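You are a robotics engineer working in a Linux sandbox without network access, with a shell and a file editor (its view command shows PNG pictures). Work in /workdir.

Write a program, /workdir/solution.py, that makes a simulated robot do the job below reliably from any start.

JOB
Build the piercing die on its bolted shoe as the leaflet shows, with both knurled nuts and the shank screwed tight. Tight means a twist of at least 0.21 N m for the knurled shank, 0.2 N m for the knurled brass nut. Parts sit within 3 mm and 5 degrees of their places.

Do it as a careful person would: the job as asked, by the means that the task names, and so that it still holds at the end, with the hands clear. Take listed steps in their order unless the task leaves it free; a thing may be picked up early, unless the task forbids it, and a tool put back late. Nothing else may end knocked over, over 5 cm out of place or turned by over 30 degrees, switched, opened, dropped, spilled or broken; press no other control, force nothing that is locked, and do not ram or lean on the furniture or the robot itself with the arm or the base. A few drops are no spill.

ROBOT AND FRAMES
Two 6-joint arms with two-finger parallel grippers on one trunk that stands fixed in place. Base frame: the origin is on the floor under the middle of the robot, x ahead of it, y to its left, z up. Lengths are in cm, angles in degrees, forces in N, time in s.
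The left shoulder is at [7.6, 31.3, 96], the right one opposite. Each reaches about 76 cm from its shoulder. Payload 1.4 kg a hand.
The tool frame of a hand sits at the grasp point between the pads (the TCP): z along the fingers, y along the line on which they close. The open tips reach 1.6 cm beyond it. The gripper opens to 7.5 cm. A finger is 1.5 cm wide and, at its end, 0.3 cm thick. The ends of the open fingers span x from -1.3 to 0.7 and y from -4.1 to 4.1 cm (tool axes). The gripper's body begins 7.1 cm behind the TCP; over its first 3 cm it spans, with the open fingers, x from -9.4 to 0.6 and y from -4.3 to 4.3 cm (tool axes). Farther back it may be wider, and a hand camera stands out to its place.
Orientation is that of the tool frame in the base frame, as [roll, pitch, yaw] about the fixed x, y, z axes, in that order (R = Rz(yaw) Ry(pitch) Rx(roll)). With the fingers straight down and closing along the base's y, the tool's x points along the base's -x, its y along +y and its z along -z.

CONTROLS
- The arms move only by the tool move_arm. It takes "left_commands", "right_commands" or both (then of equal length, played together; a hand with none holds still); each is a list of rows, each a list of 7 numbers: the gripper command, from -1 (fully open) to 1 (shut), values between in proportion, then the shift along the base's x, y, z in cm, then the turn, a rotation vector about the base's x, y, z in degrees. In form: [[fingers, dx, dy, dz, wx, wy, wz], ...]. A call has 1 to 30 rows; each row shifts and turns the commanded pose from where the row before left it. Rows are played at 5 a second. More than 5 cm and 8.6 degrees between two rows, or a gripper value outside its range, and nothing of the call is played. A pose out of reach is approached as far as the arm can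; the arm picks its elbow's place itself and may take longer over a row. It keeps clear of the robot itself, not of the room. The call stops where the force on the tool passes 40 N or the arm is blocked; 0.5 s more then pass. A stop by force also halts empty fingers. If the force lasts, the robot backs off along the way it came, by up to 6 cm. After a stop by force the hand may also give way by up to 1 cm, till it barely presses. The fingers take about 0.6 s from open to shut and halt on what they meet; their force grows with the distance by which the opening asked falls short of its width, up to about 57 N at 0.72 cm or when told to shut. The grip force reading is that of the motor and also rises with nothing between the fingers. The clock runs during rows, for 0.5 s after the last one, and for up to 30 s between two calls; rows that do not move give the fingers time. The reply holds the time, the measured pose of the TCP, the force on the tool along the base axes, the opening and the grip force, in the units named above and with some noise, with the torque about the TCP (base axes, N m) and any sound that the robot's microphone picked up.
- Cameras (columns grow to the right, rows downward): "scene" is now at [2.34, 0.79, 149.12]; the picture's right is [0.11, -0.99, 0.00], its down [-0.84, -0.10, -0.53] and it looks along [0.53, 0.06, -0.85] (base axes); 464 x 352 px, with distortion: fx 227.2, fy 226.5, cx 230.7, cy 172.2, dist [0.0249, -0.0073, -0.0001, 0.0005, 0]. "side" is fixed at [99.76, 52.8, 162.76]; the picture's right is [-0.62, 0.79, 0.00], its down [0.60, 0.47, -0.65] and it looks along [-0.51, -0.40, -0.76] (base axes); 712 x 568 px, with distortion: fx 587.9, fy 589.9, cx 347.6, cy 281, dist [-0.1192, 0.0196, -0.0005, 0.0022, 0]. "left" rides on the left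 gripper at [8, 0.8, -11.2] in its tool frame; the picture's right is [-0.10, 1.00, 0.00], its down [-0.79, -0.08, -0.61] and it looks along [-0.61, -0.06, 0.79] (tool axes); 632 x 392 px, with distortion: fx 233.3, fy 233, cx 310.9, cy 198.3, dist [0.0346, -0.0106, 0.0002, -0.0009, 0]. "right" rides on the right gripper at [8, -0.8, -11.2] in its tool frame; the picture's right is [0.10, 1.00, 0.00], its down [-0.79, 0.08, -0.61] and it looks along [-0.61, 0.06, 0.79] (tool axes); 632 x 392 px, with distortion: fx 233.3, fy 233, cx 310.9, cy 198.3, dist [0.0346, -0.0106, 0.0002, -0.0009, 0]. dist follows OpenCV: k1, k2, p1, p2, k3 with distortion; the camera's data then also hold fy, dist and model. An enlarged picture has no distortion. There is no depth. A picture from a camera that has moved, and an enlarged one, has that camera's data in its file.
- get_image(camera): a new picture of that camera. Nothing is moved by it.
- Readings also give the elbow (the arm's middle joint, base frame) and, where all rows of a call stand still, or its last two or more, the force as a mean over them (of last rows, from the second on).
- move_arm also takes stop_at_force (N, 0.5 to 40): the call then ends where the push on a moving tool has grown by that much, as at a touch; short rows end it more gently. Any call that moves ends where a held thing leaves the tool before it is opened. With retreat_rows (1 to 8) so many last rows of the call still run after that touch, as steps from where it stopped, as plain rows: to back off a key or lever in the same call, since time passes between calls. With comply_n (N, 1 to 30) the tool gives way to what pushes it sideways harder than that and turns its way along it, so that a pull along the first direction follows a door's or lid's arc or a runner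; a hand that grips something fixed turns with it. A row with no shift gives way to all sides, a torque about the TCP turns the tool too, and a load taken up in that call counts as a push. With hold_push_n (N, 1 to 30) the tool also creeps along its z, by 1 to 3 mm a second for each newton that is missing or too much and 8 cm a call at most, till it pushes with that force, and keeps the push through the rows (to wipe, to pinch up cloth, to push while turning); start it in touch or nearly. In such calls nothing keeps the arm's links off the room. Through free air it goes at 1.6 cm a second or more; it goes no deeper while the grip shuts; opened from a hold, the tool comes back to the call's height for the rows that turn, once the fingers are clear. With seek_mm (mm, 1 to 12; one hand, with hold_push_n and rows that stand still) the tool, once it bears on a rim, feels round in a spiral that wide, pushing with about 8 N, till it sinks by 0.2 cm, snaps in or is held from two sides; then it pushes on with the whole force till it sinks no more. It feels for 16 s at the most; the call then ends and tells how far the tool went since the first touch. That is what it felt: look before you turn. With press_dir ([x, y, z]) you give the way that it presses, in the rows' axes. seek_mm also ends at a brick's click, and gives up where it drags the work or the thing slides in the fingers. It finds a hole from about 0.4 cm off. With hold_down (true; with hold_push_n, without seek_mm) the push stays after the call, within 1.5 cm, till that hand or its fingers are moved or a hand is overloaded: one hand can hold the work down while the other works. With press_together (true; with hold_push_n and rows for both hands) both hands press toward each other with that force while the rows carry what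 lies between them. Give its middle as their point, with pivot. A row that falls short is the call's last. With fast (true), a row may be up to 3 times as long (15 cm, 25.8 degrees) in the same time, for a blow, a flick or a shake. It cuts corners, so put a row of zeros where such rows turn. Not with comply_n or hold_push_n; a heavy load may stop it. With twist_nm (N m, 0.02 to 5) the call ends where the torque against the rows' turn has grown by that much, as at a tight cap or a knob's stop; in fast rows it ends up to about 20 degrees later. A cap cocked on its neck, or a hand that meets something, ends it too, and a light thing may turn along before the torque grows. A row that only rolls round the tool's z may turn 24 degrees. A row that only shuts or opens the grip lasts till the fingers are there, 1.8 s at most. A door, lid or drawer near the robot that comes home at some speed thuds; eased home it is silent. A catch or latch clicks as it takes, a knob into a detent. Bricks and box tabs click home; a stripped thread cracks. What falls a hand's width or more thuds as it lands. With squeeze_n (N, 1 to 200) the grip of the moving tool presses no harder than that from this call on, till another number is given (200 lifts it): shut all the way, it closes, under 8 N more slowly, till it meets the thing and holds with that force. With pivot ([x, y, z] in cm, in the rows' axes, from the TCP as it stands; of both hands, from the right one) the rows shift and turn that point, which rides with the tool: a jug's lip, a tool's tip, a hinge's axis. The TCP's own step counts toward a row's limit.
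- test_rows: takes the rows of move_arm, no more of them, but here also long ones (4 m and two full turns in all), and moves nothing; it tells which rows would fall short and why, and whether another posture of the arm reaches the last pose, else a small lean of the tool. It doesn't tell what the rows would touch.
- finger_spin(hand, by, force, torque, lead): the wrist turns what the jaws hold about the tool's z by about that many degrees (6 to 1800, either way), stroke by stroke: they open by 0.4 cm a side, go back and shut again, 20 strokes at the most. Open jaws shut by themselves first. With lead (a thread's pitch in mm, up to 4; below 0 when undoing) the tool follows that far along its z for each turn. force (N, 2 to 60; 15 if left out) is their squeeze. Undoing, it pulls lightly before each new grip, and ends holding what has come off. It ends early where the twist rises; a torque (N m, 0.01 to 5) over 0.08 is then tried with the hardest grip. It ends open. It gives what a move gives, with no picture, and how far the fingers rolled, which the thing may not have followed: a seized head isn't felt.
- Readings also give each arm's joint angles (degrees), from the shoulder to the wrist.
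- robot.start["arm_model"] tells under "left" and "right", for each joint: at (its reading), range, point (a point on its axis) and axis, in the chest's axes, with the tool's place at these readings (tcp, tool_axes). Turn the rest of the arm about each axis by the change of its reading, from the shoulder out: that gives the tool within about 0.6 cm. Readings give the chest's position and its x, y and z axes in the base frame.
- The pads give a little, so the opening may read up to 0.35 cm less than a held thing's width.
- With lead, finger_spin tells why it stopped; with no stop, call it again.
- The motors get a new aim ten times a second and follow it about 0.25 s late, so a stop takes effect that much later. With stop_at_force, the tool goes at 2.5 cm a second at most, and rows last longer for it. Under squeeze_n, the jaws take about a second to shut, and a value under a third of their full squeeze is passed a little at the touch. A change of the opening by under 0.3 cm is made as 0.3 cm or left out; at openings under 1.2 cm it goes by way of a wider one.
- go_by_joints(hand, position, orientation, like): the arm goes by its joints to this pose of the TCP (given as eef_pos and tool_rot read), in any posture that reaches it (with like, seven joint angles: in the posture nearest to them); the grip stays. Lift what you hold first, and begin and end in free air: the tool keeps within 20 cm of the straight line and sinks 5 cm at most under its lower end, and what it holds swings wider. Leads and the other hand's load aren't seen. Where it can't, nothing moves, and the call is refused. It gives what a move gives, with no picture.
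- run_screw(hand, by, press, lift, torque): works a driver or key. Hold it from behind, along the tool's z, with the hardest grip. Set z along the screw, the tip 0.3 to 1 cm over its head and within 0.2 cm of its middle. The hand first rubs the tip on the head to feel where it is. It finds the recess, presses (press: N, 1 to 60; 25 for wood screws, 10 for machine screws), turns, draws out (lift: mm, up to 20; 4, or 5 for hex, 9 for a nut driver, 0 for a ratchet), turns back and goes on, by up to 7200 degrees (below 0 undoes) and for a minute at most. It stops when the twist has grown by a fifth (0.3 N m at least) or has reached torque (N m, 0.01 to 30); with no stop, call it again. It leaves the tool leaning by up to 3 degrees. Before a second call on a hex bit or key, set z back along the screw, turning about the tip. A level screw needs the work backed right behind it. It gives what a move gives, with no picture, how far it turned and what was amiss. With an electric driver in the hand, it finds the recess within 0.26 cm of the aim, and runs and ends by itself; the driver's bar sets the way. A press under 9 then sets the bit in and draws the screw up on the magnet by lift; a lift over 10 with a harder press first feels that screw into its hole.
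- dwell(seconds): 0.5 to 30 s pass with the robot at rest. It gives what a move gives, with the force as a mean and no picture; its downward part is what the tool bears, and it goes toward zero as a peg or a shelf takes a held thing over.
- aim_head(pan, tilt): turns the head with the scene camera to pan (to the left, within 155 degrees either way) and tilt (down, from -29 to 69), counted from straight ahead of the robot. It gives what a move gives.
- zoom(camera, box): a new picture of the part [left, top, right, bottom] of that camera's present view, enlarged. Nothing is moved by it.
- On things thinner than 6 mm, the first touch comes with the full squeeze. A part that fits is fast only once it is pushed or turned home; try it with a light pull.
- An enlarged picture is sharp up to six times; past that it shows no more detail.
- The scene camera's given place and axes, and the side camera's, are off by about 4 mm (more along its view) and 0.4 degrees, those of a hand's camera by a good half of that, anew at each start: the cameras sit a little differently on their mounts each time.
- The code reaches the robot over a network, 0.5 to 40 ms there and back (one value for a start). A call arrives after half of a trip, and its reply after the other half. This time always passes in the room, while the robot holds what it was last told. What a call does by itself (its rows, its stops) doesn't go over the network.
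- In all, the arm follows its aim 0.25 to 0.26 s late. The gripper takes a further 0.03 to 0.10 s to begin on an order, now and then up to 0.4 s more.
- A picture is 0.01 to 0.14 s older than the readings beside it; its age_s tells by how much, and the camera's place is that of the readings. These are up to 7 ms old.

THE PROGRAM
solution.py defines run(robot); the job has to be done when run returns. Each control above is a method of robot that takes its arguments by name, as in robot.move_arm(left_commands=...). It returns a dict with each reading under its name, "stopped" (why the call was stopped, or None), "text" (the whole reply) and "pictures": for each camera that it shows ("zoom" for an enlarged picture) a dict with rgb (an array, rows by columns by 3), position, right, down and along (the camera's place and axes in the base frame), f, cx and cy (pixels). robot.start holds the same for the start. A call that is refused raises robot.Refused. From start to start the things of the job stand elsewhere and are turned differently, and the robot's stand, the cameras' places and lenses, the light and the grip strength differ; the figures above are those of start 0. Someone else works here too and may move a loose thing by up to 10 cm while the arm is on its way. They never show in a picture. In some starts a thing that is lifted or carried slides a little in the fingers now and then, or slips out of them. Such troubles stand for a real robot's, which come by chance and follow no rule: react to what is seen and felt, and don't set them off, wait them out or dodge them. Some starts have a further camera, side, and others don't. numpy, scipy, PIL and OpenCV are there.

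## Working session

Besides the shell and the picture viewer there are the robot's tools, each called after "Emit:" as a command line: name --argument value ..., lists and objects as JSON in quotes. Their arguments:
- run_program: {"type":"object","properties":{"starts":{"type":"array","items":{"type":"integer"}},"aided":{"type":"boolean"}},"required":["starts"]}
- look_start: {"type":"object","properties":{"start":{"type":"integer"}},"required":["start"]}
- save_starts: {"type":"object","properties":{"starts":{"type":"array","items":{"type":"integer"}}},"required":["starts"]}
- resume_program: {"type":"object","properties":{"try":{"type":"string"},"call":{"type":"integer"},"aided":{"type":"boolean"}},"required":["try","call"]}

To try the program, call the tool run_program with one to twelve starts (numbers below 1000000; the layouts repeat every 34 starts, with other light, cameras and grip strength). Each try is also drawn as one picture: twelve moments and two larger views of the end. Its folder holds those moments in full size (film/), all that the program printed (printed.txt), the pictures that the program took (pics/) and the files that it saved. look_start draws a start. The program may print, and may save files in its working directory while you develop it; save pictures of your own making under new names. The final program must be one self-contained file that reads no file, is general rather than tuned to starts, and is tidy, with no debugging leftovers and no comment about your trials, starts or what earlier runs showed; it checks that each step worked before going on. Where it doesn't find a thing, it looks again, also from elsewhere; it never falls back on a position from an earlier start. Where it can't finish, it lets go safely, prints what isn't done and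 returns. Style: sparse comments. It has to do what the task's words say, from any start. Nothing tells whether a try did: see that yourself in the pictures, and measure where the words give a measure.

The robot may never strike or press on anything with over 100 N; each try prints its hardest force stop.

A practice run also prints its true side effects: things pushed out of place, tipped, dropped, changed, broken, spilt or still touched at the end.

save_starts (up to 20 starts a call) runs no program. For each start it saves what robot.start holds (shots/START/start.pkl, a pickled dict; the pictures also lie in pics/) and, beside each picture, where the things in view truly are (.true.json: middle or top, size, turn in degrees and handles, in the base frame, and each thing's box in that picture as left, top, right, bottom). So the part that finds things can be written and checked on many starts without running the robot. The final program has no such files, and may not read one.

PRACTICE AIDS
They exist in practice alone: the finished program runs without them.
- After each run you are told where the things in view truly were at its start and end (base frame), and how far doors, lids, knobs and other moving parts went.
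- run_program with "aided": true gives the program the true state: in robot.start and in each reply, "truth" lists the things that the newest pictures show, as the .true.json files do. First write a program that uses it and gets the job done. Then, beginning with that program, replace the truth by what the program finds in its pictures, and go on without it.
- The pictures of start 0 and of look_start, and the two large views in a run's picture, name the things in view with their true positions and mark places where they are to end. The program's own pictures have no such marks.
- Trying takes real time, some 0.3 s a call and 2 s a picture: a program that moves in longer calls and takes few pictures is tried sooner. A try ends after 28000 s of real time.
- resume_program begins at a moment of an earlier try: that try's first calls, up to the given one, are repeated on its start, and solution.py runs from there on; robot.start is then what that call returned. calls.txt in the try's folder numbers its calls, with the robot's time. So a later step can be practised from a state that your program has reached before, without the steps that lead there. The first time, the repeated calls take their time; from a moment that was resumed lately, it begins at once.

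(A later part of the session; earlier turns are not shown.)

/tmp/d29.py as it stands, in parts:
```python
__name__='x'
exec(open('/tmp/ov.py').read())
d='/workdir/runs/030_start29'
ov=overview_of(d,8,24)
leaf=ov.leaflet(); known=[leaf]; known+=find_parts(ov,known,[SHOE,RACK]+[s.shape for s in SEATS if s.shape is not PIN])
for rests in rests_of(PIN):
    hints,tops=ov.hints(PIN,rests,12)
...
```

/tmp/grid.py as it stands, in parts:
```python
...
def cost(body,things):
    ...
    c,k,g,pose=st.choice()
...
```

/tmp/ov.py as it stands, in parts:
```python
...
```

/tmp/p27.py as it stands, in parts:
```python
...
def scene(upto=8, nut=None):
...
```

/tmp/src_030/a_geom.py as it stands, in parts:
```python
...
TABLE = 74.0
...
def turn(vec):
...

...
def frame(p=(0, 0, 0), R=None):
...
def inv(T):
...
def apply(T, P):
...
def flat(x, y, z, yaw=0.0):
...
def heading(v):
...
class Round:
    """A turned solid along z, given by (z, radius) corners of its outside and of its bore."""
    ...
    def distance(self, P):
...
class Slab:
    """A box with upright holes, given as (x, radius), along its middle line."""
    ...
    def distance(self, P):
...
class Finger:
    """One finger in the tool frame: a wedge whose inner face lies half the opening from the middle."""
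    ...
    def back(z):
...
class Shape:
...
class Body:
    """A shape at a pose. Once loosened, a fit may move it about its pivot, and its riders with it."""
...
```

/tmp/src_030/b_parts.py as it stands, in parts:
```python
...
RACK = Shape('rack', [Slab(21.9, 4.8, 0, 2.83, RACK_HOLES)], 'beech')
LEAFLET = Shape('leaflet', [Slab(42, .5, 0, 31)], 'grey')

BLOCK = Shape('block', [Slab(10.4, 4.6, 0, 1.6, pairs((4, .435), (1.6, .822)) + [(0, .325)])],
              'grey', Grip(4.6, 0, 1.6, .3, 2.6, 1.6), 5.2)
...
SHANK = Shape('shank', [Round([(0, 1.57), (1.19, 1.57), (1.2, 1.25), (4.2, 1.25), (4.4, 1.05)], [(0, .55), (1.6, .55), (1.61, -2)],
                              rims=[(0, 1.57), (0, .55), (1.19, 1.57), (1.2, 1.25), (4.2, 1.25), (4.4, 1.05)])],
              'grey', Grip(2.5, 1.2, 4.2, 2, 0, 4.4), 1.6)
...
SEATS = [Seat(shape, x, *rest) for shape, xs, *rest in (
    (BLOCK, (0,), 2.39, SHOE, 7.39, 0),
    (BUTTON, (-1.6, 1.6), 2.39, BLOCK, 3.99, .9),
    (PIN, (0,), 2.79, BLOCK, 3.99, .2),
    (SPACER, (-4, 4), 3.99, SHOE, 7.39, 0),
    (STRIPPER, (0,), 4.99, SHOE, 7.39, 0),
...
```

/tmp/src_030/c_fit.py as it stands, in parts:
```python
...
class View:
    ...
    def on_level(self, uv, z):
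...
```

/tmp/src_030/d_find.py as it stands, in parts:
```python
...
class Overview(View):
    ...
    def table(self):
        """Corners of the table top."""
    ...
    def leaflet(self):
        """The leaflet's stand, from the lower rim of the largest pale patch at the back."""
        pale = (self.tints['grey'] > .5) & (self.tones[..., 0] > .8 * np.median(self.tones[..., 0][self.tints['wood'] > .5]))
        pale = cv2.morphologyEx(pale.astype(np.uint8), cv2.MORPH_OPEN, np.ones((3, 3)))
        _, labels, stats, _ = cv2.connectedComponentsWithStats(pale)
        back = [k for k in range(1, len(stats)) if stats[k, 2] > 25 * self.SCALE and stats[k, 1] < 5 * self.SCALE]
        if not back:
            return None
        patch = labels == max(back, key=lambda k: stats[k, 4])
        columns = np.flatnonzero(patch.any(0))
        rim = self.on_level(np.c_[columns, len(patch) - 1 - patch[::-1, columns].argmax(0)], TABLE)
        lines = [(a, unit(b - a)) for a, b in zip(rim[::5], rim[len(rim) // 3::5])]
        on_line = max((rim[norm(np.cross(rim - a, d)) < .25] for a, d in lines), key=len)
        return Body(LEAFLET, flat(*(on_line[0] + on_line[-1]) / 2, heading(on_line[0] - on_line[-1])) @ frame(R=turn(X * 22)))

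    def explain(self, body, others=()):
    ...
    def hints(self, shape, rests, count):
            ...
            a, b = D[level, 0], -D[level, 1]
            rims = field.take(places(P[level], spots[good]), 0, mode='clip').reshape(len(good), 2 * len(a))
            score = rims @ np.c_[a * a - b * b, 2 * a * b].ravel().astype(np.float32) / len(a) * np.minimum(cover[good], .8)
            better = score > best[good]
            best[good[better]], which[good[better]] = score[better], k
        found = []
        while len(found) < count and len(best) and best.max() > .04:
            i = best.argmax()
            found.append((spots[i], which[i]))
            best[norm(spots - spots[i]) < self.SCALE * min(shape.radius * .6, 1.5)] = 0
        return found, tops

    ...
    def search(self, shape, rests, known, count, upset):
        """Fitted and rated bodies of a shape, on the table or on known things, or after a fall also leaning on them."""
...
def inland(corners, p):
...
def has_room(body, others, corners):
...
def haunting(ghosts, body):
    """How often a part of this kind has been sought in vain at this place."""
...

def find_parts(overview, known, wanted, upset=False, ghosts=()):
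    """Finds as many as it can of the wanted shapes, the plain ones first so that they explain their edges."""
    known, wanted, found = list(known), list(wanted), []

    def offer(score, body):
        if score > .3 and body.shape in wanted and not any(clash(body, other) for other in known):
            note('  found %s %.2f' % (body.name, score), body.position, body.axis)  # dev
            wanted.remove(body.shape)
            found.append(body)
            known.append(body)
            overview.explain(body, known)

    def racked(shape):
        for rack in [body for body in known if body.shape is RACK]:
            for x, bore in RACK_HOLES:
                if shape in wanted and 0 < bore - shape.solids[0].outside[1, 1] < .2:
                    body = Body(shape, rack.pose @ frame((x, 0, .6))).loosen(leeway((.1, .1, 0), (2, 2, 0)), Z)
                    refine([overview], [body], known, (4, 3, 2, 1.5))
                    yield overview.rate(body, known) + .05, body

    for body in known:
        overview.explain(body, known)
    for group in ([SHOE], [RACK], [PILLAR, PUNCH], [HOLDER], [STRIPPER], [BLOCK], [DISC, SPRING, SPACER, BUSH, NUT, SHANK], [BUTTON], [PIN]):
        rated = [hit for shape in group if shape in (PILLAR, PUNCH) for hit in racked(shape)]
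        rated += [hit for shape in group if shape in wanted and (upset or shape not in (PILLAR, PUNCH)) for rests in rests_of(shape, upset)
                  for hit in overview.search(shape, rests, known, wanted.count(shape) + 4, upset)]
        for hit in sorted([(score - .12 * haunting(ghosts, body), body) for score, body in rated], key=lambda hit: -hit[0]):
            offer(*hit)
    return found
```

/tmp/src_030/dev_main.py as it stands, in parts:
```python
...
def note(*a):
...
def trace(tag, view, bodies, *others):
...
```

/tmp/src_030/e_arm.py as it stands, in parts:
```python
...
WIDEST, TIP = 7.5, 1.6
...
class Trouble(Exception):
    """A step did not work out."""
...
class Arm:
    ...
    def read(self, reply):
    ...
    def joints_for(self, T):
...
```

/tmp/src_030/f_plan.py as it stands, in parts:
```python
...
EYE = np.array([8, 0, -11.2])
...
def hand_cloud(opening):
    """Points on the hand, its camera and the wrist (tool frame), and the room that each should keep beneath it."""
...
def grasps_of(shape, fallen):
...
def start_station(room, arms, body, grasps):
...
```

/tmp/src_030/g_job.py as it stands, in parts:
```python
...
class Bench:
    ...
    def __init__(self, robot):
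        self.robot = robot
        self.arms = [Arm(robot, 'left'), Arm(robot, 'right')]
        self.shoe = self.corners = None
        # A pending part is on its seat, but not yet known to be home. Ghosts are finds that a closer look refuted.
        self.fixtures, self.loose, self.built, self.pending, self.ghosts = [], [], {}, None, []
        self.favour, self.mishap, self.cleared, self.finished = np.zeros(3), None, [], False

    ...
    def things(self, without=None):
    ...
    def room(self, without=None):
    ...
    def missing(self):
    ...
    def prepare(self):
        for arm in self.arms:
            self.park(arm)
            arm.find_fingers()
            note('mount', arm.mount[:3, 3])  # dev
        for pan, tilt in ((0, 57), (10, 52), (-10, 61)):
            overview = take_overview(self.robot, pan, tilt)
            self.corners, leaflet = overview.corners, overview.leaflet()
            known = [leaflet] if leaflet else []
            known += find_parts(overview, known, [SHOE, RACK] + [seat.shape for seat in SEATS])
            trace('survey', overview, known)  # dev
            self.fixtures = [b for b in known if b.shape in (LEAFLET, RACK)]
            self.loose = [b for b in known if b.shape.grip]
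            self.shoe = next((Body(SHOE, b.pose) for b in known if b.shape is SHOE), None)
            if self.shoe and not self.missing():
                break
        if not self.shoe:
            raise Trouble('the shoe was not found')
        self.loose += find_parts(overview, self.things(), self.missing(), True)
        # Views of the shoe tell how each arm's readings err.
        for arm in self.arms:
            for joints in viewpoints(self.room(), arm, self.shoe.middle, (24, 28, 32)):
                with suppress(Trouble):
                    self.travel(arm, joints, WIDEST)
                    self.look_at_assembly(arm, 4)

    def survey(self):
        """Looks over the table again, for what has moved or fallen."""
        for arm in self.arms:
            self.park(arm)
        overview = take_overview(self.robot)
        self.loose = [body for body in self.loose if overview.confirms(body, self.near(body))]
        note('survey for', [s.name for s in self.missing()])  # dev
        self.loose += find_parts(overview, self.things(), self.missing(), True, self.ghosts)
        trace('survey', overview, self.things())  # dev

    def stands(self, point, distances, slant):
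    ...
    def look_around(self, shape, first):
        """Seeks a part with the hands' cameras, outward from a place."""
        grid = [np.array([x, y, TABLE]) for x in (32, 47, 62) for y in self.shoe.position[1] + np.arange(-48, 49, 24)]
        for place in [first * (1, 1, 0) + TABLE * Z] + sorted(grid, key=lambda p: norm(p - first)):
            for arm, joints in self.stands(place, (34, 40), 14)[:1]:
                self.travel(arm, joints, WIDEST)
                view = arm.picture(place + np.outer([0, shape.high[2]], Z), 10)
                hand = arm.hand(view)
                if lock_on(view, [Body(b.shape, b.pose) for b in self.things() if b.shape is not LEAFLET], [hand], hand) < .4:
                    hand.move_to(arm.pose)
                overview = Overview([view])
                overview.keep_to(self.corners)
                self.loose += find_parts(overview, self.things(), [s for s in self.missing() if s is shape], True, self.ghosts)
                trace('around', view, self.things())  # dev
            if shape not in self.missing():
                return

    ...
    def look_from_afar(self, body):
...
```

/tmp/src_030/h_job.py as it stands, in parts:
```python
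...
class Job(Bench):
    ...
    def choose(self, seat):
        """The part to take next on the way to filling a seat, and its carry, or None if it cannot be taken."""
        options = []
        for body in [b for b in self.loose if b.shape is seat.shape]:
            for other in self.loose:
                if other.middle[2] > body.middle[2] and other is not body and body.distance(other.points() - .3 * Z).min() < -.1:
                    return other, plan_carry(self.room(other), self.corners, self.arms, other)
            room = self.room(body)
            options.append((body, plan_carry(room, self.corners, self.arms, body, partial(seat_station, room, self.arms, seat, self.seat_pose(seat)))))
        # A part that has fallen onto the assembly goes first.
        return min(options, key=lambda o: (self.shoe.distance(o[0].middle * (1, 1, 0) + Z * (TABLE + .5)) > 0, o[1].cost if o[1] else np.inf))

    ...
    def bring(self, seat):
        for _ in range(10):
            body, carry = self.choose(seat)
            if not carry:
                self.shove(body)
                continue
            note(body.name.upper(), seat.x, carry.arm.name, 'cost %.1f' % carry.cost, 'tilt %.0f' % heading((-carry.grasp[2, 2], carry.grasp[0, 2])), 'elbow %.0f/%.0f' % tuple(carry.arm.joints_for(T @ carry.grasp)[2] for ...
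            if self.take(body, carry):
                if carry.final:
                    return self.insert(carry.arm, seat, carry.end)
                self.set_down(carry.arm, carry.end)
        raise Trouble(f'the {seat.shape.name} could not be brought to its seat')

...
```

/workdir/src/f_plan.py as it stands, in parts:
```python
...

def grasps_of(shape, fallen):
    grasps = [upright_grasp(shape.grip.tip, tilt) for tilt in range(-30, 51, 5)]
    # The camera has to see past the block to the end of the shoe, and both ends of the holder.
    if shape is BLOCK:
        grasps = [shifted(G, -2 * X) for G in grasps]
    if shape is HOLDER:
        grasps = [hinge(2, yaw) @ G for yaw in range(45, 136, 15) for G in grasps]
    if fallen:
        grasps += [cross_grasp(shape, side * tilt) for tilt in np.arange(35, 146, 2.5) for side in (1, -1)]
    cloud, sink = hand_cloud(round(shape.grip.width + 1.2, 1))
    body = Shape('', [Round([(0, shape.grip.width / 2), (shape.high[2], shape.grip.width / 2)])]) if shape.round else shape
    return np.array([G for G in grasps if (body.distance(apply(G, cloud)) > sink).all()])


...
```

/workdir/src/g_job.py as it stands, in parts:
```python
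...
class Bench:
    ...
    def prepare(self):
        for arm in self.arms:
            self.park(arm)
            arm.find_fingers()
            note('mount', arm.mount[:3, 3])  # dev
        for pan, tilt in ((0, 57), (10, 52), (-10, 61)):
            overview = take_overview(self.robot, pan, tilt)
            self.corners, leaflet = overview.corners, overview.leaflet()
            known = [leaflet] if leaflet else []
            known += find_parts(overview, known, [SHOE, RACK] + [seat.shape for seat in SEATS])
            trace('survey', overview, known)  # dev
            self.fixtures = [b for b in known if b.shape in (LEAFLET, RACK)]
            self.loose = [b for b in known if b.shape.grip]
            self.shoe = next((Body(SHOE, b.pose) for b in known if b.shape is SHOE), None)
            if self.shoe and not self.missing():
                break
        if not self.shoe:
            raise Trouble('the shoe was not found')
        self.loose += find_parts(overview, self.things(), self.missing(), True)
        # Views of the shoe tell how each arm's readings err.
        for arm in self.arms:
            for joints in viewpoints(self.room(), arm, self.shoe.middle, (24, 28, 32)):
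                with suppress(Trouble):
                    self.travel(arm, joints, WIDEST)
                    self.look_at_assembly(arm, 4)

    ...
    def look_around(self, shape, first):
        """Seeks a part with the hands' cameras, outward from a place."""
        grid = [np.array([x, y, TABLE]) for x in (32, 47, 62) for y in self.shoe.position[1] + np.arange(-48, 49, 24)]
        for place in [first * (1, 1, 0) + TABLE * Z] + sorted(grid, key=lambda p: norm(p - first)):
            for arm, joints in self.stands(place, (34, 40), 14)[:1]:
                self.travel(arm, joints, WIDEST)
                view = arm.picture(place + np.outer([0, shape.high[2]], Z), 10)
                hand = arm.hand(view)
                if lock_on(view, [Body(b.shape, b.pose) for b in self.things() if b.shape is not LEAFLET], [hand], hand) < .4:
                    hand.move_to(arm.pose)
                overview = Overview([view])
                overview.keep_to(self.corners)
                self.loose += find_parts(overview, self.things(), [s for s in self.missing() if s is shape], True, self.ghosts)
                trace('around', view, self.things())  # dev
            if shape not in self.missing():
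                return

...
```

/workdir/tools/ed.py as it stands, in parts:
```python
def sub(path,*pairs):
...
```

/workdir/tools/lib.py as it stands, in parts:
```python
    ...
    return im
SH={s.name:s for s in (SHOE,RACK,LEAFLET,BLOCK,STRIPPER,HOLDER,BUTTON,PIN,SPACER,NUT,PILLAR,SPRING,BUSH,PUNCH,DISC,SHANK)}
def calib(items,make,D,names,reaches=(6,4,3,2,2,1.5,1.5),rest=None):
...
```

View /workdir/pics/m.png

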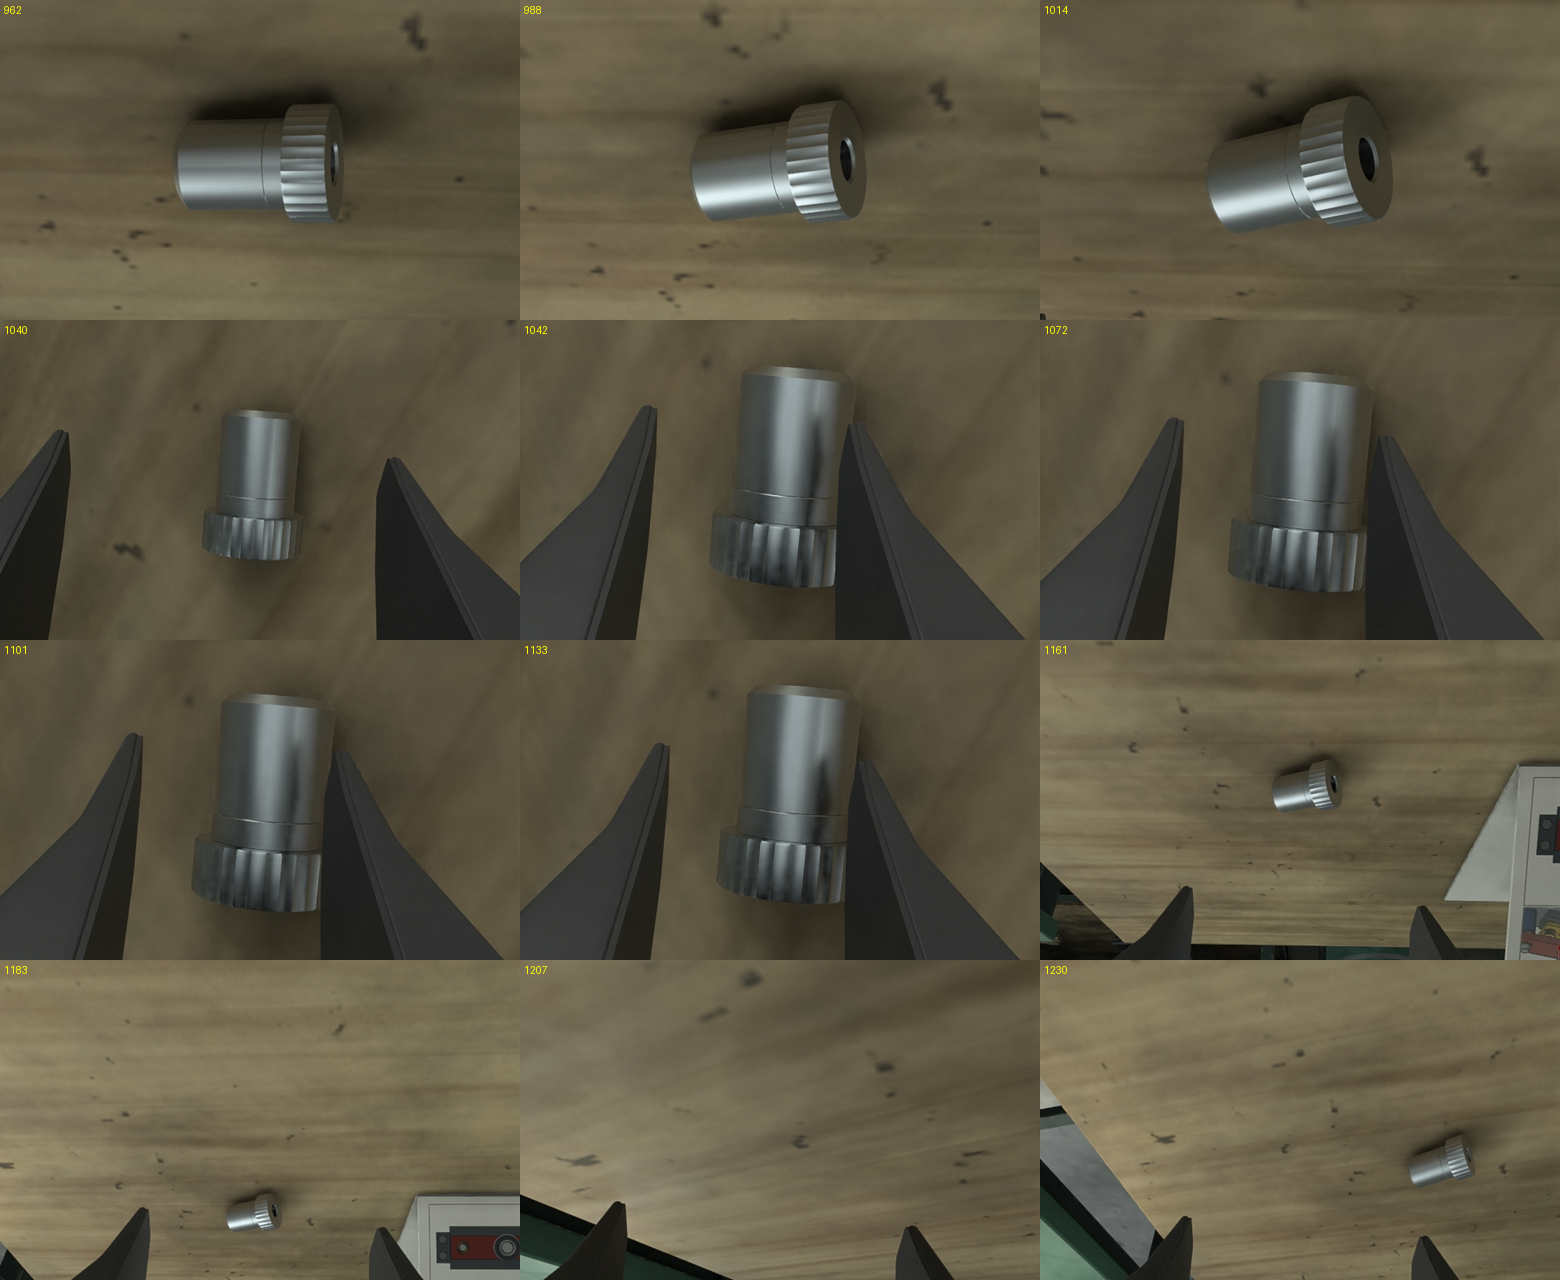

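```bash
cd /workdir; cat /tmp/p27.py; cat src/x_far.py; cat src/dev_main.py; grep -n "class Finger" -A48 src/a_geom.py; python3 - <<'EOF'
import json
for n in (1040,1042,1072):
    j=json.load(open(f'/workdir/runs/030_start95/pics/{n:03d}_zoom.json')); print(j)
EOF
```

```text
exec(open('/workdir/tools/lib.py').read())
np.set_printoptions(precision=2,suppress=True,linewidth=200)
class R: start=pickle.load(open('/workdir/shots/0/start.pkl','rb'))
def scene(upto=8, nut=None):
    known,corners=pickle.load(open('/tmp/known27.pkl','rb'))
    job=Job(R); B=[Body(SH[n],T) for n,T in known]
    job.corners=corners; job.shoe=next(b for b in B if b.shape is SHOE)
    job.fixtures=[b for b in B if b.shape in (LEAFLET,RACK)]; job.loose=[b for b in B if b.shape.grip]
    for a in job.arms: a.q=a.home.copy()
    for seat in SEATS[:upto]:
        b=next(b for b in job.loose if b.shape is seat.shape); job.loose.remove(b); b.pose=job.seat_pose(seat); job.built[seat]=b
    return job
if __name__=='__main__':
  job=scene()
  for att in (0,2,3,4,5,6):
    job.favour = turn(Z * 140 * att) @ X * (att > 1)
    t=time.time();body,c=job.choose(SEATS[8])
    if not c: print(att,'none');continue
    g=c.start@c.grasp
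    print(att,body.position,'cost %.1f'%c.cost,c.arm.name,'final',c.final,'tool z',g[:3,2],'x',g[:3,0],'eye',apply(g,EYE),'clear',job.room(body).clearance(g[None],3.6),'hid',job.room(body).hidden(shifted(g,2*Z)[None],apply(g,Z)),'q',c.arm.joints_for(g),'%.1fs'%(time.time()-t))


def run(robot):
    robot = Counted(robot)
    try:
        job = Job(robot)
        job.prepare()

        def fetch():
            for _ in range(10):
                body, carry = job.choose(SEATS[-1])
                note('SHANK at', body.middle, body.axis, carry and carry.cost)
                if not carry:
                    job.shove(body)
                elif job.take(body, carry):
                    return job.put_away(carry.arm)
            raise Trouble('not fetched')
        job.persist(fetch)
        job.free_hands()
        note('fetched')
    except Exception:
        traceback.print_exc(file=sys.stdout)


PATIENCE = 300


import os, sys, pickle, time, traceback
sys.stdout = open('log.txt', 'w', buffering=1)
np.set_printoptions(precision=2, suppress=True, linewidth=200)
DEV = dict(calls=0, t=0.0, n=0, pics=0)
SH = {s.name: s for s in (SHOE, RACK, LEAFLET, BLOCK, STRIPPER, HOLDER, BUTTON, PIN, SPACER, NUT, PILLAR, SPRING, BUSH, PUNCH, DISC, SHANK)}
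os.makedirs('tr', exist_ok=True)
START = int(os.getcwd().split('start')[-1].split('_')[0])


def note(*a):
    print('%d %.0f' % (DEV['calls'], DEV['t']), *a)


def trace(tag, view, bodies, *others):
    im = view.rgb.copy()
    for b in bodies:
        P, _ = outline(view, b, [*bodies, *others], 5)
        for u, v in view.project(apply(b.pose, P)) if len(P) else []:
            im[int(round(v)), int(round(u))] = (255, 0, 255)
    name = 'tr/%04d_%s' % (DEV['calls'], tag)
    while os.path.exists(name + '.jpg'): name += '_'
    cv2.imwrite(name + '.jpg', im[..., ::-1], [cv2.IMWRITE_JPEG_QUALITY, 92])
    pack = lambda b: (b.name, b.pose, b.give, b.expected, b.pivot, b.shape.solids[0].half * 2 if b.name == 'hand' else 0)
    pickle.dump(dict(png=cv2.imencode('.webp', view.rgb, [cv2.IMWRITE_WEBP_QUALITY, 97])[1], f=view.f, centre=view.centre, pose=view.pose,
                     bodies=[pack(b) for b in bodies], others=[pack(b) for b in others]), open(name + '.pkl', 'wb'))


class Counted:
    Refused = None

    def __init__(self, robot):
        self.robot, self.start, self.Refused = robot, robot.start, robot.Refused

    def __getattr__(self, name):
        def call(**kw):
            t0 = time.time()
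            r = getattr(self.robot, name)(**kw)
            DEV.setdefault('real', {}).setdefault(name, []).append(time.time() - t0)
            DEV['calls'] += 1
            DEV['t'] = r.get('t', DEV['t'])
            if 't' in r:
                pickle.dump((name, kw, {k: v for k, v in r.items() if k not in ('pictures', 'arm_model')}), open('moves.pkl', 'ab'))
                DEV['last'] = {k: v for k, v in r.items() if k != 'pictures'}
            if r.get('stopped') or 'out of reach' in r.get('text', '') or 'sound' in r.get('text', '').lower() or 'hear' in r.get('text', '').lower():
                note('   >>', name, r.get('stopped'), '|', ' / '.join(l for l in r['text'].split('\n') if not l.startswith(('left_', 'right_', 'chest', 'head', 't:')))[:500])
            return r
        return call


def checkpoint(job):
    import io
    class P(pickle.Pickler):
        def persistent_id(self, o):
            if isinstance(o, Shape) and o.name in SH: return ('shape', o.name)
            if isinstance(o, Seat): return ('seat', SEATS.index(o))
            if isinstance(o, Counted): return ('robot', '')
            if isinstance(o, type) and globals().get(o.__name__) is o and o.__module__ == Job.__module__: return ('class', o.__name__)
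    os.makedirs('state', exist_ok=True)
    P(open('state/%d.pkl' % DEV['calls'], 'wb')).dump((job, dict(DEV)))
    note('checkpoint', {k: (len(v), round(sum(v))) for k, v in DEV.get('real', {}).items()}, 'cpu %.0f' % time.process_time())


def resumed(robot):
    if robot.start['t'] < .01:
        return None
    class U(pickle.Unpickler):
        def persistent_load(self, p):
            return {'shape': SH.get, 'seat': lambda k: SEATS[k], 'robot': lambda k: robot, 'class': globals().get}[p[0]](p[1])
    job, dev = U(open(open('/workdir/resume.txt').read().strip(), 'rb')).load()
    DEV.update(dev)
    for arm in job.arms:
        note('resumed', robot.start['t'], dev['t'], robot.start.get(arm.name + '_eef_pos'), dev['last'][arm.name + '_eef_pos'])
    return job
176:class Finger:
177-    """One finger in the tool frame: a wedge whose inner face lies half the opening from the middle."""
178-
179-    def __init__(self, side, opening):
180-        self.side, self.half = side, opening / 2
181-        ys = side * self.half, side * (self.half + 3.2)
182-        self.low, self.high = np.array([-9.6, min(ys), -7.3]), np.array([.65, max(ys), 1.6])
183-
184-    @staticmethod
185-    def back(z):
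186-        return np.interp(z, (-5.6, -4.2, 1.6), (-9.6, -5.9, -.6))
187-
188-    @staticmethod
189-    def thickness(z):
190-        return np.interp(z, (-6, -1.3, 1.6), (3.1, .76, .22))
191-
192-    def distance(self, P):
193-        x, u, z = P[..., 0], self.side * P[..., 1] - self.half, P[..., 2]
194-        return np.max([x - .65, .74 * (self.back(z) - x), -u, .92 * (u - self.thickness(z)), z - 1.6, -7.3 - z], 0)
195-
196-
197-class Lines:
198-    """Edges without a body."""
199-
200-    def __init__(self, lines):
201-        self.lines = np.array(lines)
202-        self.low, self.high = self.lines.min((0, 1)), self.lines.max((0, 1))
203-
204-    def distance(self, P):
205-        return np.ones(P.shape[:-1])
206-
207-    def edges(self, eye, step):
208-        return [segment(a, b, step) for a, b in self.lines]
209-
210-
211-class Shape:
212-    def __init__(self, name, solids, tint=None, grip=None, weight=0.0):
213-        self.name, self.solids, self.tint, self.grip, self.weight = name, solids, tint, grip, weight
214-        self.low = np.min([s.low for s in solids], 0)
215-        self.high = np.max([s.high for s in solids], 0)
216-        self.middle, self.radius = (self.low + self.high) / 2, norm(self.high - self.low) / 2
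217-        self.round = len(solids) == 1 and isinstance(solids[0], Round)
218-
219-    def distance(self, P):
220-        return np.min([s.distance(P) for s in self.solids], 0)
221-
222-    @cached_property
223-    def filling(self):
224-        axes = (np.linspace(a, b, int((b - a) / .15) + 2) for a, b in zip(self.low, self.high))
{'position': [67.66, -43.54, 94.61], 'right': [-0.8158, -0.4771, -0.3268], 'down': [-0.5545, 0.8058, 0.2077], 'along': [0.1643, 0.3507, -0.9219], 'f': 767.3, 'cx': 274.5, 'cy': 236.7, 'age_s': 0.014}
{'position': [68.28, -42.75, 91.6], 'right': [-0.8028, -0.4935, -0.3346], 'down': [-0.5716, 0.7967, 0.1965], 'along': [0.1696, 0.3489, -0.9216], 'f': 934.0, 'cx': 277.1, 'cy': 219.3, 'age_s': 0.034}
{'position': [67.68, -42.05, 91.9], 'right': [-0.8211, -0.4702, -0.3236], 'down': [-0.5374, 0.8278, 0.1608], 'along': [0.1923, 0.3059, -0.9325], 'f': 948.2, 'cx': 287.3, 'cy': 236.1, 'age_s': 0.044}
```

```bash
cd /workdir; cat > /tmp/g95.py <<'EOF'
__name__='x'
exec(open('/tmp/p27.py').read())
job=scene(21)
sh=job.loose[0]; print(sh.name, sh.middle, sh.axis)
def widths(G):
    # the opening at which the fingers first touch the part
    P=apply(inv(G),SHANK.skin)
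    ins=(P[:,0]<.65)&(P[:,0]>Finger.back(P[:,2]))&(P[:,2]<1.6)
    return np.ptp(P[ins,1])
for x,yaw in ((72.5,-60),(71.5,-60),(70,-55),(68,-50),(66,-45),(64,-40),(62,-35)):
    T=flat(0,0,TABLE,yaw)@SHANK.lying
    if T[1,2]>0: T=flat(0,0,TABLE,yaw+180)@SHANK.lying
    T[:2,3]+=np.array([x,-36.3])-apply(T,SHANK.middle)[:2]; sh.pose=T
    body,c=job.choose(SEATS[-1])
    if not c: print(x,'none'); continue
    g=c.start@c.grasp
    st=start_station(job.room(sh),job.arms,sh,grasps_of(SHANK,True)).cost.min()
    print(x,sh.axis,'cost %.1f start %.1f'%(c.cost,st),'z',g[:3,2],'y',g[:3,1],'eye',apply(g,EYE),'q',c.arm.joints_for(g),'w %.2f'%widths(c.grasp),'tip',apply(c.grasp,TIP*Z))
print([ (round(heading((-G[2,2],G[0,2]))),round(widths(G),2)) for G in grasps_of(SHANK,True)][:70])
EOF
python3 /tmp/g95.py
```

```text
Traceback (most recent call last):
  File "/tmp/g95.py", line 4, in <module>
    sh=job.loose[0]; print(sh.name, sh.middle, sh.axis)
       ~~~~~~~~~^^^
IndexError: list index out of range
```

```bash
cd /workdir; sed -i 's/scene(21)/scene(20)/' /tmp/g95.py; python3 /tmp/g95.py
```

```text
Traceback (most recent call last):
  File "/tmp/g95.py", line 4, in <module>
    sh=job.loose[0]; print(sh.name, sh.middle, sh.axis)
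       ~~~~~~~~~^^^
IndexError: list index out of range
```

```bash
cd /workdir; sed -i 's/scene(20)/scene(len(SEATS)-1)/' /tmp/g95.py; python3 /tmp/g95.py
```

```text
shank [ 78.45 -36.93  75.46] [ 0.48 -0.87 -0.1 ]
72.5 none
71.5 [ 0.5  -0.86 -0.1 ] cost 19.8 start 8.2 z [ 0.48 -0.2  -0.86] y [-0.83 -0.43 -0.36] eye [ 68.42 -41.48  88.92] q [  0.51  79.2   37.24  34.64 -11.92 115.87] w 3.14 tip [-0.41  0.    3.19]
70 [ 0.57 -0.81 -0.1 ] cost 16.6 start 3.3 z [ 0.53 -0.48 -0.7 ] y [0.81 0.54 0.24] eye [ 61.83 -25.36  78.59] q [ -1.38  73.97  45.2   23.28 -27.95 -51.07] w 2.84 tip [0.36 0.   3.25]
68 [ 0.64 -0.76 -0.1 ] cost 14.6 start 2.3 z [ 0.5  -0.31 -0.81] y [0.76 0.6  0.24] eye [ 58.94 -27.1   80.95] q [ -4.66  71.36  46.66  28.84 -15.62 -46.41] w 2.54 tip [0.42 0.   3.18]
66 [ 0.7 -0.7 -0.1] cost 13.6 start 1.5 z [ 0.48 -0.2  -0.85] y [0.7  0.67 0.24] eye [ 56.35 -28.52  82.08] q [ -6.61  68.13  51.69  29.48  -8.47 -41.14] w 2.54 tip [0.44 0.   3.15]
64 [ 0.76 -0.64 -0.1 ] cost 12.8 start 1.1 z [ 0.41 -0.21 -0.89] y [0.65 0.75 0.12] eye [ 54.33 -29.15  82.75] q [ -6.09  68.9   48.09  37.28  -9.44 -34.12] w 2.54 tip [0.45 0.   3.13]
62 [ 0.81 -0.57 -0.1 ] cost 12.2 start 0.8 z [ 0.36 -0.12 -0.92] y [0.58 0.81 0.12] eye [ 52.23 -30.53  83.82] q [ -7.54  67.77  49.25  40.84  -4.21 -28.69] w 2.54 tip [0.47 0.   3.09]
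[(-30, np.float64(2.54)), (-25, np.float64(2.54)), (-20, np.float64(2.54)), (-15, np.float64(2.54)), (-10, np.float64(2.54)), (-5, np.float64(2.54)), (0, np.float64(2.54)), (5, np.float64(2.54)), (10, np.float64(2.54)), (15, np.float64(2.54)), (20, np.float64(2.54)), (25, np.float64(2.54)), (30, np.float64(2.54)), (35, np.float64(2.54)), (40, np.float64(2.54)), (45, np.float64(2.54)), (50, np.float64(2.54)), (35, np.float64(2.54)), (-35, np.float64(2.54)), (38, np.float64(2.54)), (-38, np.float64(2.54)), (40, np.float64(2.54)), (-40, np.float64(2.54)), (42, np.float64(2.54)), (-42, np.float64(2.54)), (45, np.float64(2.54)), (-45, np.float64(2.54)), (48, np.float64(2.54)), (-48, np.float64(2.54)), (50, np.float64(2.54)), (-50, np.float64(2.54)), (53, np.float64(2.54)), (-53, np.float64(2.54)), (55, np.float64(2.54)), (-55, np.float64(2.54)), (58, np.float64(2.54)), (-58, np.float64(2.54)), (60, np.float64(2.54)), (-60, np.float64(2.54)), (63, np.float64(2.54)), (-63, np.float64(2.54)), (65, np.float64(2.54)), (-65, np.float64(2.54)), (68, np.float64(2.54)), (-68, np.float64(2.54)), (70, np.float64(2.54)), (-70, np.float64(2.54)), (72, np.float64(2.54)), (-72, np.float64(2.54)), (75, np.float64(2.54)), (-75, np.float64(2.54)), (78, np.float64(2.54)), (-78, np.float64(2.54)), (80, np.float64(2.54)), (-80, np.float64(2.54)), (82, np.float64(2.54)), (-82, np.float64(2.54)), (85, np.float64(2.54)), (-85, np.float64(2.54)), (88, np.float64(2.54)), (-88, np.float64(2.54)), (90, np.float64(2.54)), (-90, np.float64(2.54)), (92, np.float64(2.54)), (-92, np.float64(2.54)), (95, np.float64(2.54)), (-95, np.float64(2.84)), (98, np.float64(2.54)), (-98, np.float64(2.84)), (100, np.float64(2.54))]
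```

```bash
cd /workdir; cp -r src /tmp/src_030b 2>/dev/null; cat tools/ed.py; cat > /tmp/e1.py <<'EOF'
exec(open('/workdir/tools/ed.py').read())
sub('f_plan.py',
("""    cloud, sink = hand_cloud(round(shape.grip.width + 1.2, 1))
    body = Shape('', [Round([(0, shape.grip.width / 2), (shape.high[2], shape.grip.width / 2)])]) if shape.round else shape
    return np.array([G for G in grasps if (body.distance(apply(G, cloud)) > sink).all()])
""","""    cloud, sink = hand_cloud(round(shape.grip.width + 1.2, 1))
    body = Shape('', [Round([(0, shape.grip.width / 2), (shape.high[2], shape.grip.width / 2)])]) if shape.round else shape
    return np.array([G for G in grasps if (body.distance(apply(G, cloud)) > sink).all() and span(shape, G) < shape.grip.width + .35])
"""),
("""def grasps_of(shape, fallen):
""","""def span(shape, grasp):
    \"\"\"The width of all that a grasp has between its fingers.\"\"\"
    x, y, z = apply(inv(grasp), shape.skin).T
    return np.ptp(y[(Finger.back(z) < x) & (x < .65) & (z < TIP)])


def grasps_of(shape, fallen):
"""))
sub('b_parts.py',
("""LEAFLET = Shape('leaflet', [Slab(42, .5, 0, 31)], 'grey')
""","""LEAFLET = Shape('leaflet', [Slab(42, .5, 0, 31)], 'grey')
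LEAFLET_FOOT = Shape('foot', [Slab(42.4, 19, 0, 1)], 'grey')
"""))
sub('d_find.py',
("""        \"\"\"The leaflet's stand, from the lower rim of the largest pale patch at the back.\"\"\"
""","""        \"\"\"The leaflet and its foot, from the lower rim of the largest pale patch at the back.\"\"\"
"""),
("""        if not back:
            return None
""","""        if not back:
            return []
"""),
("""        return Body(LEAFLET, flat(*(on_line[0] + on_line[-1]) / 2, heading(on_line[0] - on_line[-1])) @ frame(R=turn(X * 22)))
""","""        pose = flat(*(on_line[0] + on_line[-1]) / 2, heading(on_line[0] - on_line[-1]))
        return [Body(LEAFLET, pose @ frame(R=turn(X * 22))), Body(LEAFLET_FOOT, pose @ frame(-10 * Y))]
"""),
("""            found.append((spots[i], which[i]))
""","""            if inland(self.corners, self.on_level(spots[i], TABLE + tops[which[i]][2])) > 2:
                found.append((spots[i], which[i]))
"""),
("(score - .12 * haunting(ghosts, body), body)","(score - .1 * min(haunting(ghosts, body), 3), body)"))
sub('g_job.py',
("""            self.corners, leaflet = overview.corners, overview.leaflet()
            known = [leaflet] if leaflet else []
""","""            self.corners, known = overview.corners, overview.leaflet()
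"""),
("b.shape in (LEAFLET, RACK)]","b.shape in (LEAFLET, LEAFLET_FOOT, RACK)]"),
("for b in self.things() if b.shape is not LEAFLET]","for b in self.things() if b.shape not in (LEAFLET, LEAFLET_FOOT)]"))
sub('dev_main.py',("RACK, LEAFLET, BLOCK","RACK, LEAFLET, LEAFLET_FOOT, BLOCK"))
EOF
python3 /tmp/e1.py; sed -i 's/RACK,LEAFLET,BLOCK/RACK,LEAFLET,LEAFLET_FOOT,BLOCK/' tools/lib.py; sed -i 's/leaf=ov.leaflet(); known=\[leaf\];/known=ov.leaflet();/' /tmp/ov.py /tmp/d29.py; python3 /tmp/d29.py | grep -v found;  python3 /tmp/g95.py | cut -c1-220; sed -n 222,306p src/a_geom.py
```

```text
def sub(path,*pairs):
    path='/workdir/src/'+path;s=open(path).read()
    for a,b in pairs:
        assert s.count(a)==1,(path,a,s.count(a));s=s.replace(a,b)
    open(path,'w').write(s)
def between(path,a,b,new):
    path='/workdir/src/'+path;s=open(path).read();assert s.count(a)==1,(a,s.count(a));i=s.index(a);j=s.index(b,i+1) if b else len(s)
    open(path,'w').write(s[:i]+new+s[j:])
[(array([45.7, 13.7]), np.int64(0)), (array([40.8, 12.7]), np.int64(0)), (array([40.7,  6.5]), np.int64(0)), (array([41.3, -4.4]), np.int64(0)), (array([45.7,  5.8]), np.int64(0)), (array([46.1, -2.9]), np.int64(0)), (array([42.9, -2.9]), np.int64(0)), (array([46.1, 22.1]), np.int64(0)), (array([ 32.7, -21.9]), np.int64(0)), (array([42.9, 22.1]), np.int64(0)), (array([41.2, -3.4]), np.int64(0)), (array([47.9,  5.6]), np.int64(0))]
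[(array([41.1, -4.7]), np.float64(0.27))]
0.19 [43.6 13.1 77.4] [ 0. -0.  1.]
0.26 [40.5 -4.4 75. ] [0. 0. 1.]
0.18 [43.4  5.4 77.4] [0. 0. 1.]
0.18 [44.8 -2.8 75.8] [-0.  0.  1.]
0.26 [40.8 -4.3 75.1] [-0.  0.  1.]
0.26 [40.3 -4.2 75.8] [-0.  0.  1.]
0.16 [44.8 21.5 75.8] [-0. -0.  1.]
0.19 [ 31.6 -21.   76.4] [-0. -0.  1.]
0.09 [40.6 21.3 75. ] [-0. -0.  1.]
0.09 [40.3 21.2 75.8] [-0.  0.  1.]
0.26 [40.5 -4.4 75. ] [0. 0. 1.]
0.27 [40.4 -4.4 75. ] [0. 0. 1.]
[(array([40.7,  7.1]), np.int64(5)), (array([45.5,  5.5]), np.int64(15)), (array([40.9, 12.3]), np.int64(15)), (array([41.2, -4. ]), np.int64(5)), (array([40.6,  8.8]), np.int64(14)), (array([40.7, 13.1]), np.int64(5)), (array([41.4,  6.5]), np.int64(0)), (array([40.7, 10.9]), np.int64(5)), (array([40.6,  6.3]), np.int64(14)), (array([45.4, 14.1]), np.int64(6)), (array([46.2,  6. ]), np.int64(10)), (array([34.1,  3.8]), np.int64(19))]
[(array([41.1, -4.7]), np.float64(0.27))]
0.15 [40.5 -4.2 74.6] [-0.86  0.5  -0.  ]
0.32 [41.  -4.  74.6] [-0.19 -0.98  0.  ]
0.13 [39.2  9.4 74.6] [ 1.   -0.01 -0.  ]
0.24 [44.1 13.7 77. ] [-0.35  0.94  0.  ]
0.08 [33.5  2.3 76.2] [ 0.11 -0.99 -0.  ]
0.13 [33.7  2.6 76.2] [-0.05  1.    0.  ]
0.08 [41.9 -5.7 74.6] [-0.49 -0.87  0.  ]
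0.14 [40.4 -4.3 74.6] [-0.83  0.55 -0.  ]
shank [ 78.45 -36.93  75.46] [ 0.48 -0.87 -0.1 ]
72.5 none
71.5 [ 0.5  -0.86 -0.1 ] cost 25.2 start 11.7 z [ 0.5  -0.59 -0.64] y [0.85 0.46 0.24] eye [ 64.47 -24.34  77.36] q [  0.59  82.87  28.92  30.6  -36.22 -55.71] w 2.84 tip [0.33 0.   3.28]
70 [ 0.57 -0.81 -0.1 ] cost 16.6 start 3.3 z [ 0.53 -0.48 -0.7 ] y [0.81 0.54 0.24] eye [ 61.83 -25.36  78.59] q [ -1.38  73.97  45.2   23.28 -27.95 -51.07] w 2.84 tip [0.36 0.   3.25]
68 [ 0.64 -0.76 -0.1 ] cost 14.6 start 2.3 z [ 0.5  -0.31 -0.81] y [0.76 0.6  0.24] eye [ 58.94 -27.1   80.95] q [ -4.66  71.36  46.66  28.84 -15.62 -46.41] w 2.54 tip [0.42 0.   3.18]
66 [ 0.7 -0.7 -0.1] cost 13.6 start 1.5 z [ 0.48 -0.2  -0.85] y [0.7  0.67 0.24] eye [ 56.35 -28.52  82.08] q [ -6.61  68.13  51.69  29.48  -8.47 -41.14] w 2.54 tip [0.44 0.   3.15]
64 [ 0.76 -0.64 -0.1 ] cost 12.8 start 1.1 z [ 0.41 -0.21 -0.89] y [0.65 0.75 0.12] eye [ 54.33 -29.15  82.75] q [ -6.09  68.9   48.09  37.28  -9.44 -34.12] w 2.54 tip [0.45 0.   3.13]
62 [ 0.81 -0.57 -0.1 ] cost 12.2 start 0.8 z [ 0.36 -0.12 -0.92] y [0.58 0.81 0.12] eye [ 52.23 -30.53  83.82] q [ -7.54  67.77  49.25  40.84  -4.21 -28.69] w 2.54 tip [0.47 0.   3.09]
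[(-30, np.float64(2.54)), (-25, np.float64(2.54)), (-20, np.float64(2.54)), (-15, np.float64(2.54)), (-10, np.float64(2.54)), (-5, np.float64(2.54)), (0, np.float64(2.54)), (5, np.float64(2.54)), (10, np.float64(2.54)), 
    @cached_property
    def filling(self):
        axes = (np.linspace(a, b, int((b - a) / .15) + 2) for a, b in zip(self.low, self.high))
        P = np.stack(np.meshgrid(*axes), -1).reshape(-1, 3)
        return P[self.distance(P) < .03]

    @cached_property
    def centre(self):
        return self.filling.mean(0)

    @cached_property
    def skin(self):
        return np.random.default_rng(0).permutation(self.filling[self.distance(self.filling) > -.12])

    @cached_property
    def lying(self):
        """The pose in which a turned part rests on its side, top end toward x."""
        corners = self.solids[0].outside - (self.centre[2], 0)
        leans = np.radians(np.arange(-25, 25.1, .5))
        heights = (np.outer(np.cos(leans), corners[:, 1]) + np.outer(np.sin(leans), corners[:, 0])).max(1)
        R = turn(Y * (90 + np.degrees(leans[heights.argmin()])))
        return frame(Z * heights.min() - R @ Z * self.centre[2], R)


def leeway(shift, turns, R=np.eye(3)):
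    """Covariance of a pose from its spreads along (cm) and about (degrees) the axes R."""
    A = np.kron(np.eye(2), R) * np.maximum(np.r_[shift * np.ones(3), turns * np.ones(3)], 1e-3)
    return A @ A.T


class Body:
    """A shape at a pose. Once loosened, a fit may move it about its pivot, and its riders with it."""

    def __init__(self, shape, pose, riders=()):
        self.shape, self.pose, self.riders = shape, pose, riders
        self.give = self.expected = self.pivot = self.spread = None

    def loosen(self, give, pivot=None):
        self.give, self.expected = give, self.pose
        self.pivot = self.shape.middle if pivot is None else pivot
        return self

    def move_to(self, pose):
        move, self.pose = pose @ inv(self.pose), pose
        for rider in self.riders:
            rider.pose = move @ rider.pose
            if getattr(rider, 'expected', None) is not None:
                rider.expected = move @ rider.expected

    @property
    def name(self):
        return self.shape.name

    @property
    def position(self):
        return self.pose[:3, 3]

    @property
    def axis(self):
        return self.pose[:3, 2]

    @property
    def middle(self):
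        return apply(self.pose, self.shape.middle)

    def points(self, count=None):
        return apply(self.pose, self.shape.skin[:count])

    def distance(self, P):
        return self.shape.distance(apply(inv(self.pose), P))

    def edges(self, eye, step):
        eye = apply(inv(self.pose), eye)
        P, D = (np.vstack(v) for v in zip(*(e for s in self.shape.solids for e in s.edges(eye, step))))
        seen = ~np.any([crosses(s, P, eye, -.015) for s in self.shape.solids], 0)
        return P[seen], D[seen]

    def hides(self, P, eye, margin):
        way = unit(P - eye)
        near = norm(np.cross(self.middle - eye, way)) < self.shape.radius + .2
        if near.any():
            back = inv(self.pose)
            P, eye = apply(back, P[near]), apply(back, eye)
            near[near] = np.any([crosses(s, P, eye, margin) for s in self.shape.solids], 0)
        return near
```

```bash
cd /workdir; nproc; cat > /tmp/e2.py <<'EOF'
exec(open('/workdir/tools/ed.py').read())
sub('d_find.py',
("def find_parts(overview, known, wanted, upset=False, ghosts=()):","def find_parts(overview, known, wanted, upset=False, ghosts=(), least=.3):"),
("if score > .3 and body.shape in wanted","if score > least and body.shape in wanted"))
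sub('g_job.py',
("""        # A pending part is on its seat, but not yet known to be home. Ghosts are finds that a closer look refuted.
        self.fixtures, self.loose, self.built, self.pending, self.ghosts = [], [], {}, None, []
""","""        # A pending part is on its seat, but not yet known to be home. Leads are faint finds, and ghosts are those that came to nothing.
        self.fixtures, self.loose, self.built, self.pending, self.leads, self.ghosts = [], [], {}, None, [], []
"""),
("""        self.loose += find_parts(overview, self.things(), self.missing(), True)
""","""        self.find_missing(overview)
"""),
("""        self.loose += find_parts(overview, self.things(), self.missing(), True, self.ghosts)
        trace('survey', overview, self.things())  # dev
""","""        self.find_missing(overview)
        trace('survey', overview, self.things())  # dev

    def find_missing(self, overview):
        self.loose += find_parts(overview, self.things(), self.missing(), True, self.ghosts)
        note('  leads:')  # dev
        self.leads = find_parts(overview, self.things(), 2 * self.missing(), True, self.ghosts, .2)

    def follow_up(self, shape, finds):
        \"\"\"Takes on finds of a shape while it is missing, unless a closer look refutes them.\"\"\"
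        for body in finds:
            if body.shape is shape and shape in self.missing() and has_room(body, self.things(), self.corners):
                self.loose.append(body)
                with suppress(Trouble):
                    self.look_from_afar(body)
"""),
("""        \"\"\"Seeks a part with the hands' cameras, outward from a place.\"\"\"
""","""        \"\"\"Seeks a part with the hands' cameras: at a place, at the leads, and then outward over the table.\"\"\"
"""),
("""                self.loose += find_parts(overview, self.things(), [s for s in self.missing() if s is shape], True, self.ghosts)
                trace('around', view, self.things())  # dev
""","""                finds = find_parts(overview, self.things(), [s for s in self.missing() if s is shape], True, self.ghosts)
                trace('around', view, self.things() + finds)  # dev
                self.follow_up(shape, finds)
            self.follow_up(shape, [lead for lead in self.leads if not haunting(self.ghosts, lead)])
"""))
sub('h_job.py',
("""        # A part that has fallen onto the assembly goes first.
""","""        if not options:
            raise Trouble(f'the {seat.shape.name} has been lost from sight')
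        # A part that has fallen onto the assembly goes first.
"""),
("""            body, carry = self.choose(seat)
            if not carry:
""","""            body, carry = self.choose(seat)
            if not carry or haunting(self.ghosts, body) == 2:
"""))
EOF
python3 /tmp/e2.py
cat > /tmp/surveys.py <<'EOF'
import glob,os,json,pickle,re
out=[]
for d in sorted(glob.glob('/workdir/runs/*_start*')):
    fs=sorted(glob.glob(d+'/pics/*.json'),key=lambda f:int(os.path.basename(f).split('_')[0]))
    fs=[f for f in fs if not f.endswith('.true.json')]
    k=0; first=True
    ns=[(int(os.path.basename(f).split('_')[0]),f) for f in fs]
    for i,(n,f) in enumerate(ns):
        if n>0 and f.endswith('_scene.json'):
            m=n
            for n2,f2 in ns[i+1:]:
                if n2==m+1 and f2.endswith('_zoom.json') and json.load(open(f2))['position'][2]>135: m=n2
                else: break
            if m-n>8: out.append((d,n+1,m,first)); first=False
pickle.dump(out,open('/tmp/surveys.pkl','wb'))
seen={}
for d,a,b,first in out:
    if first: seen[int(re.search(r'start(\d+)',d).group(1))]=(d,a,b)
print(len(out),sorted(seen))
pickle.dump(seen,open('/tmp/firsts.pkl','wb'))
EOF
python3 /tmp/surveys.py
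```

```text
2
102 [20, 21, 22, 23, 24, 25, 26, 27, 28, 29, 30, 61, 95, 104, 111, 118]
```

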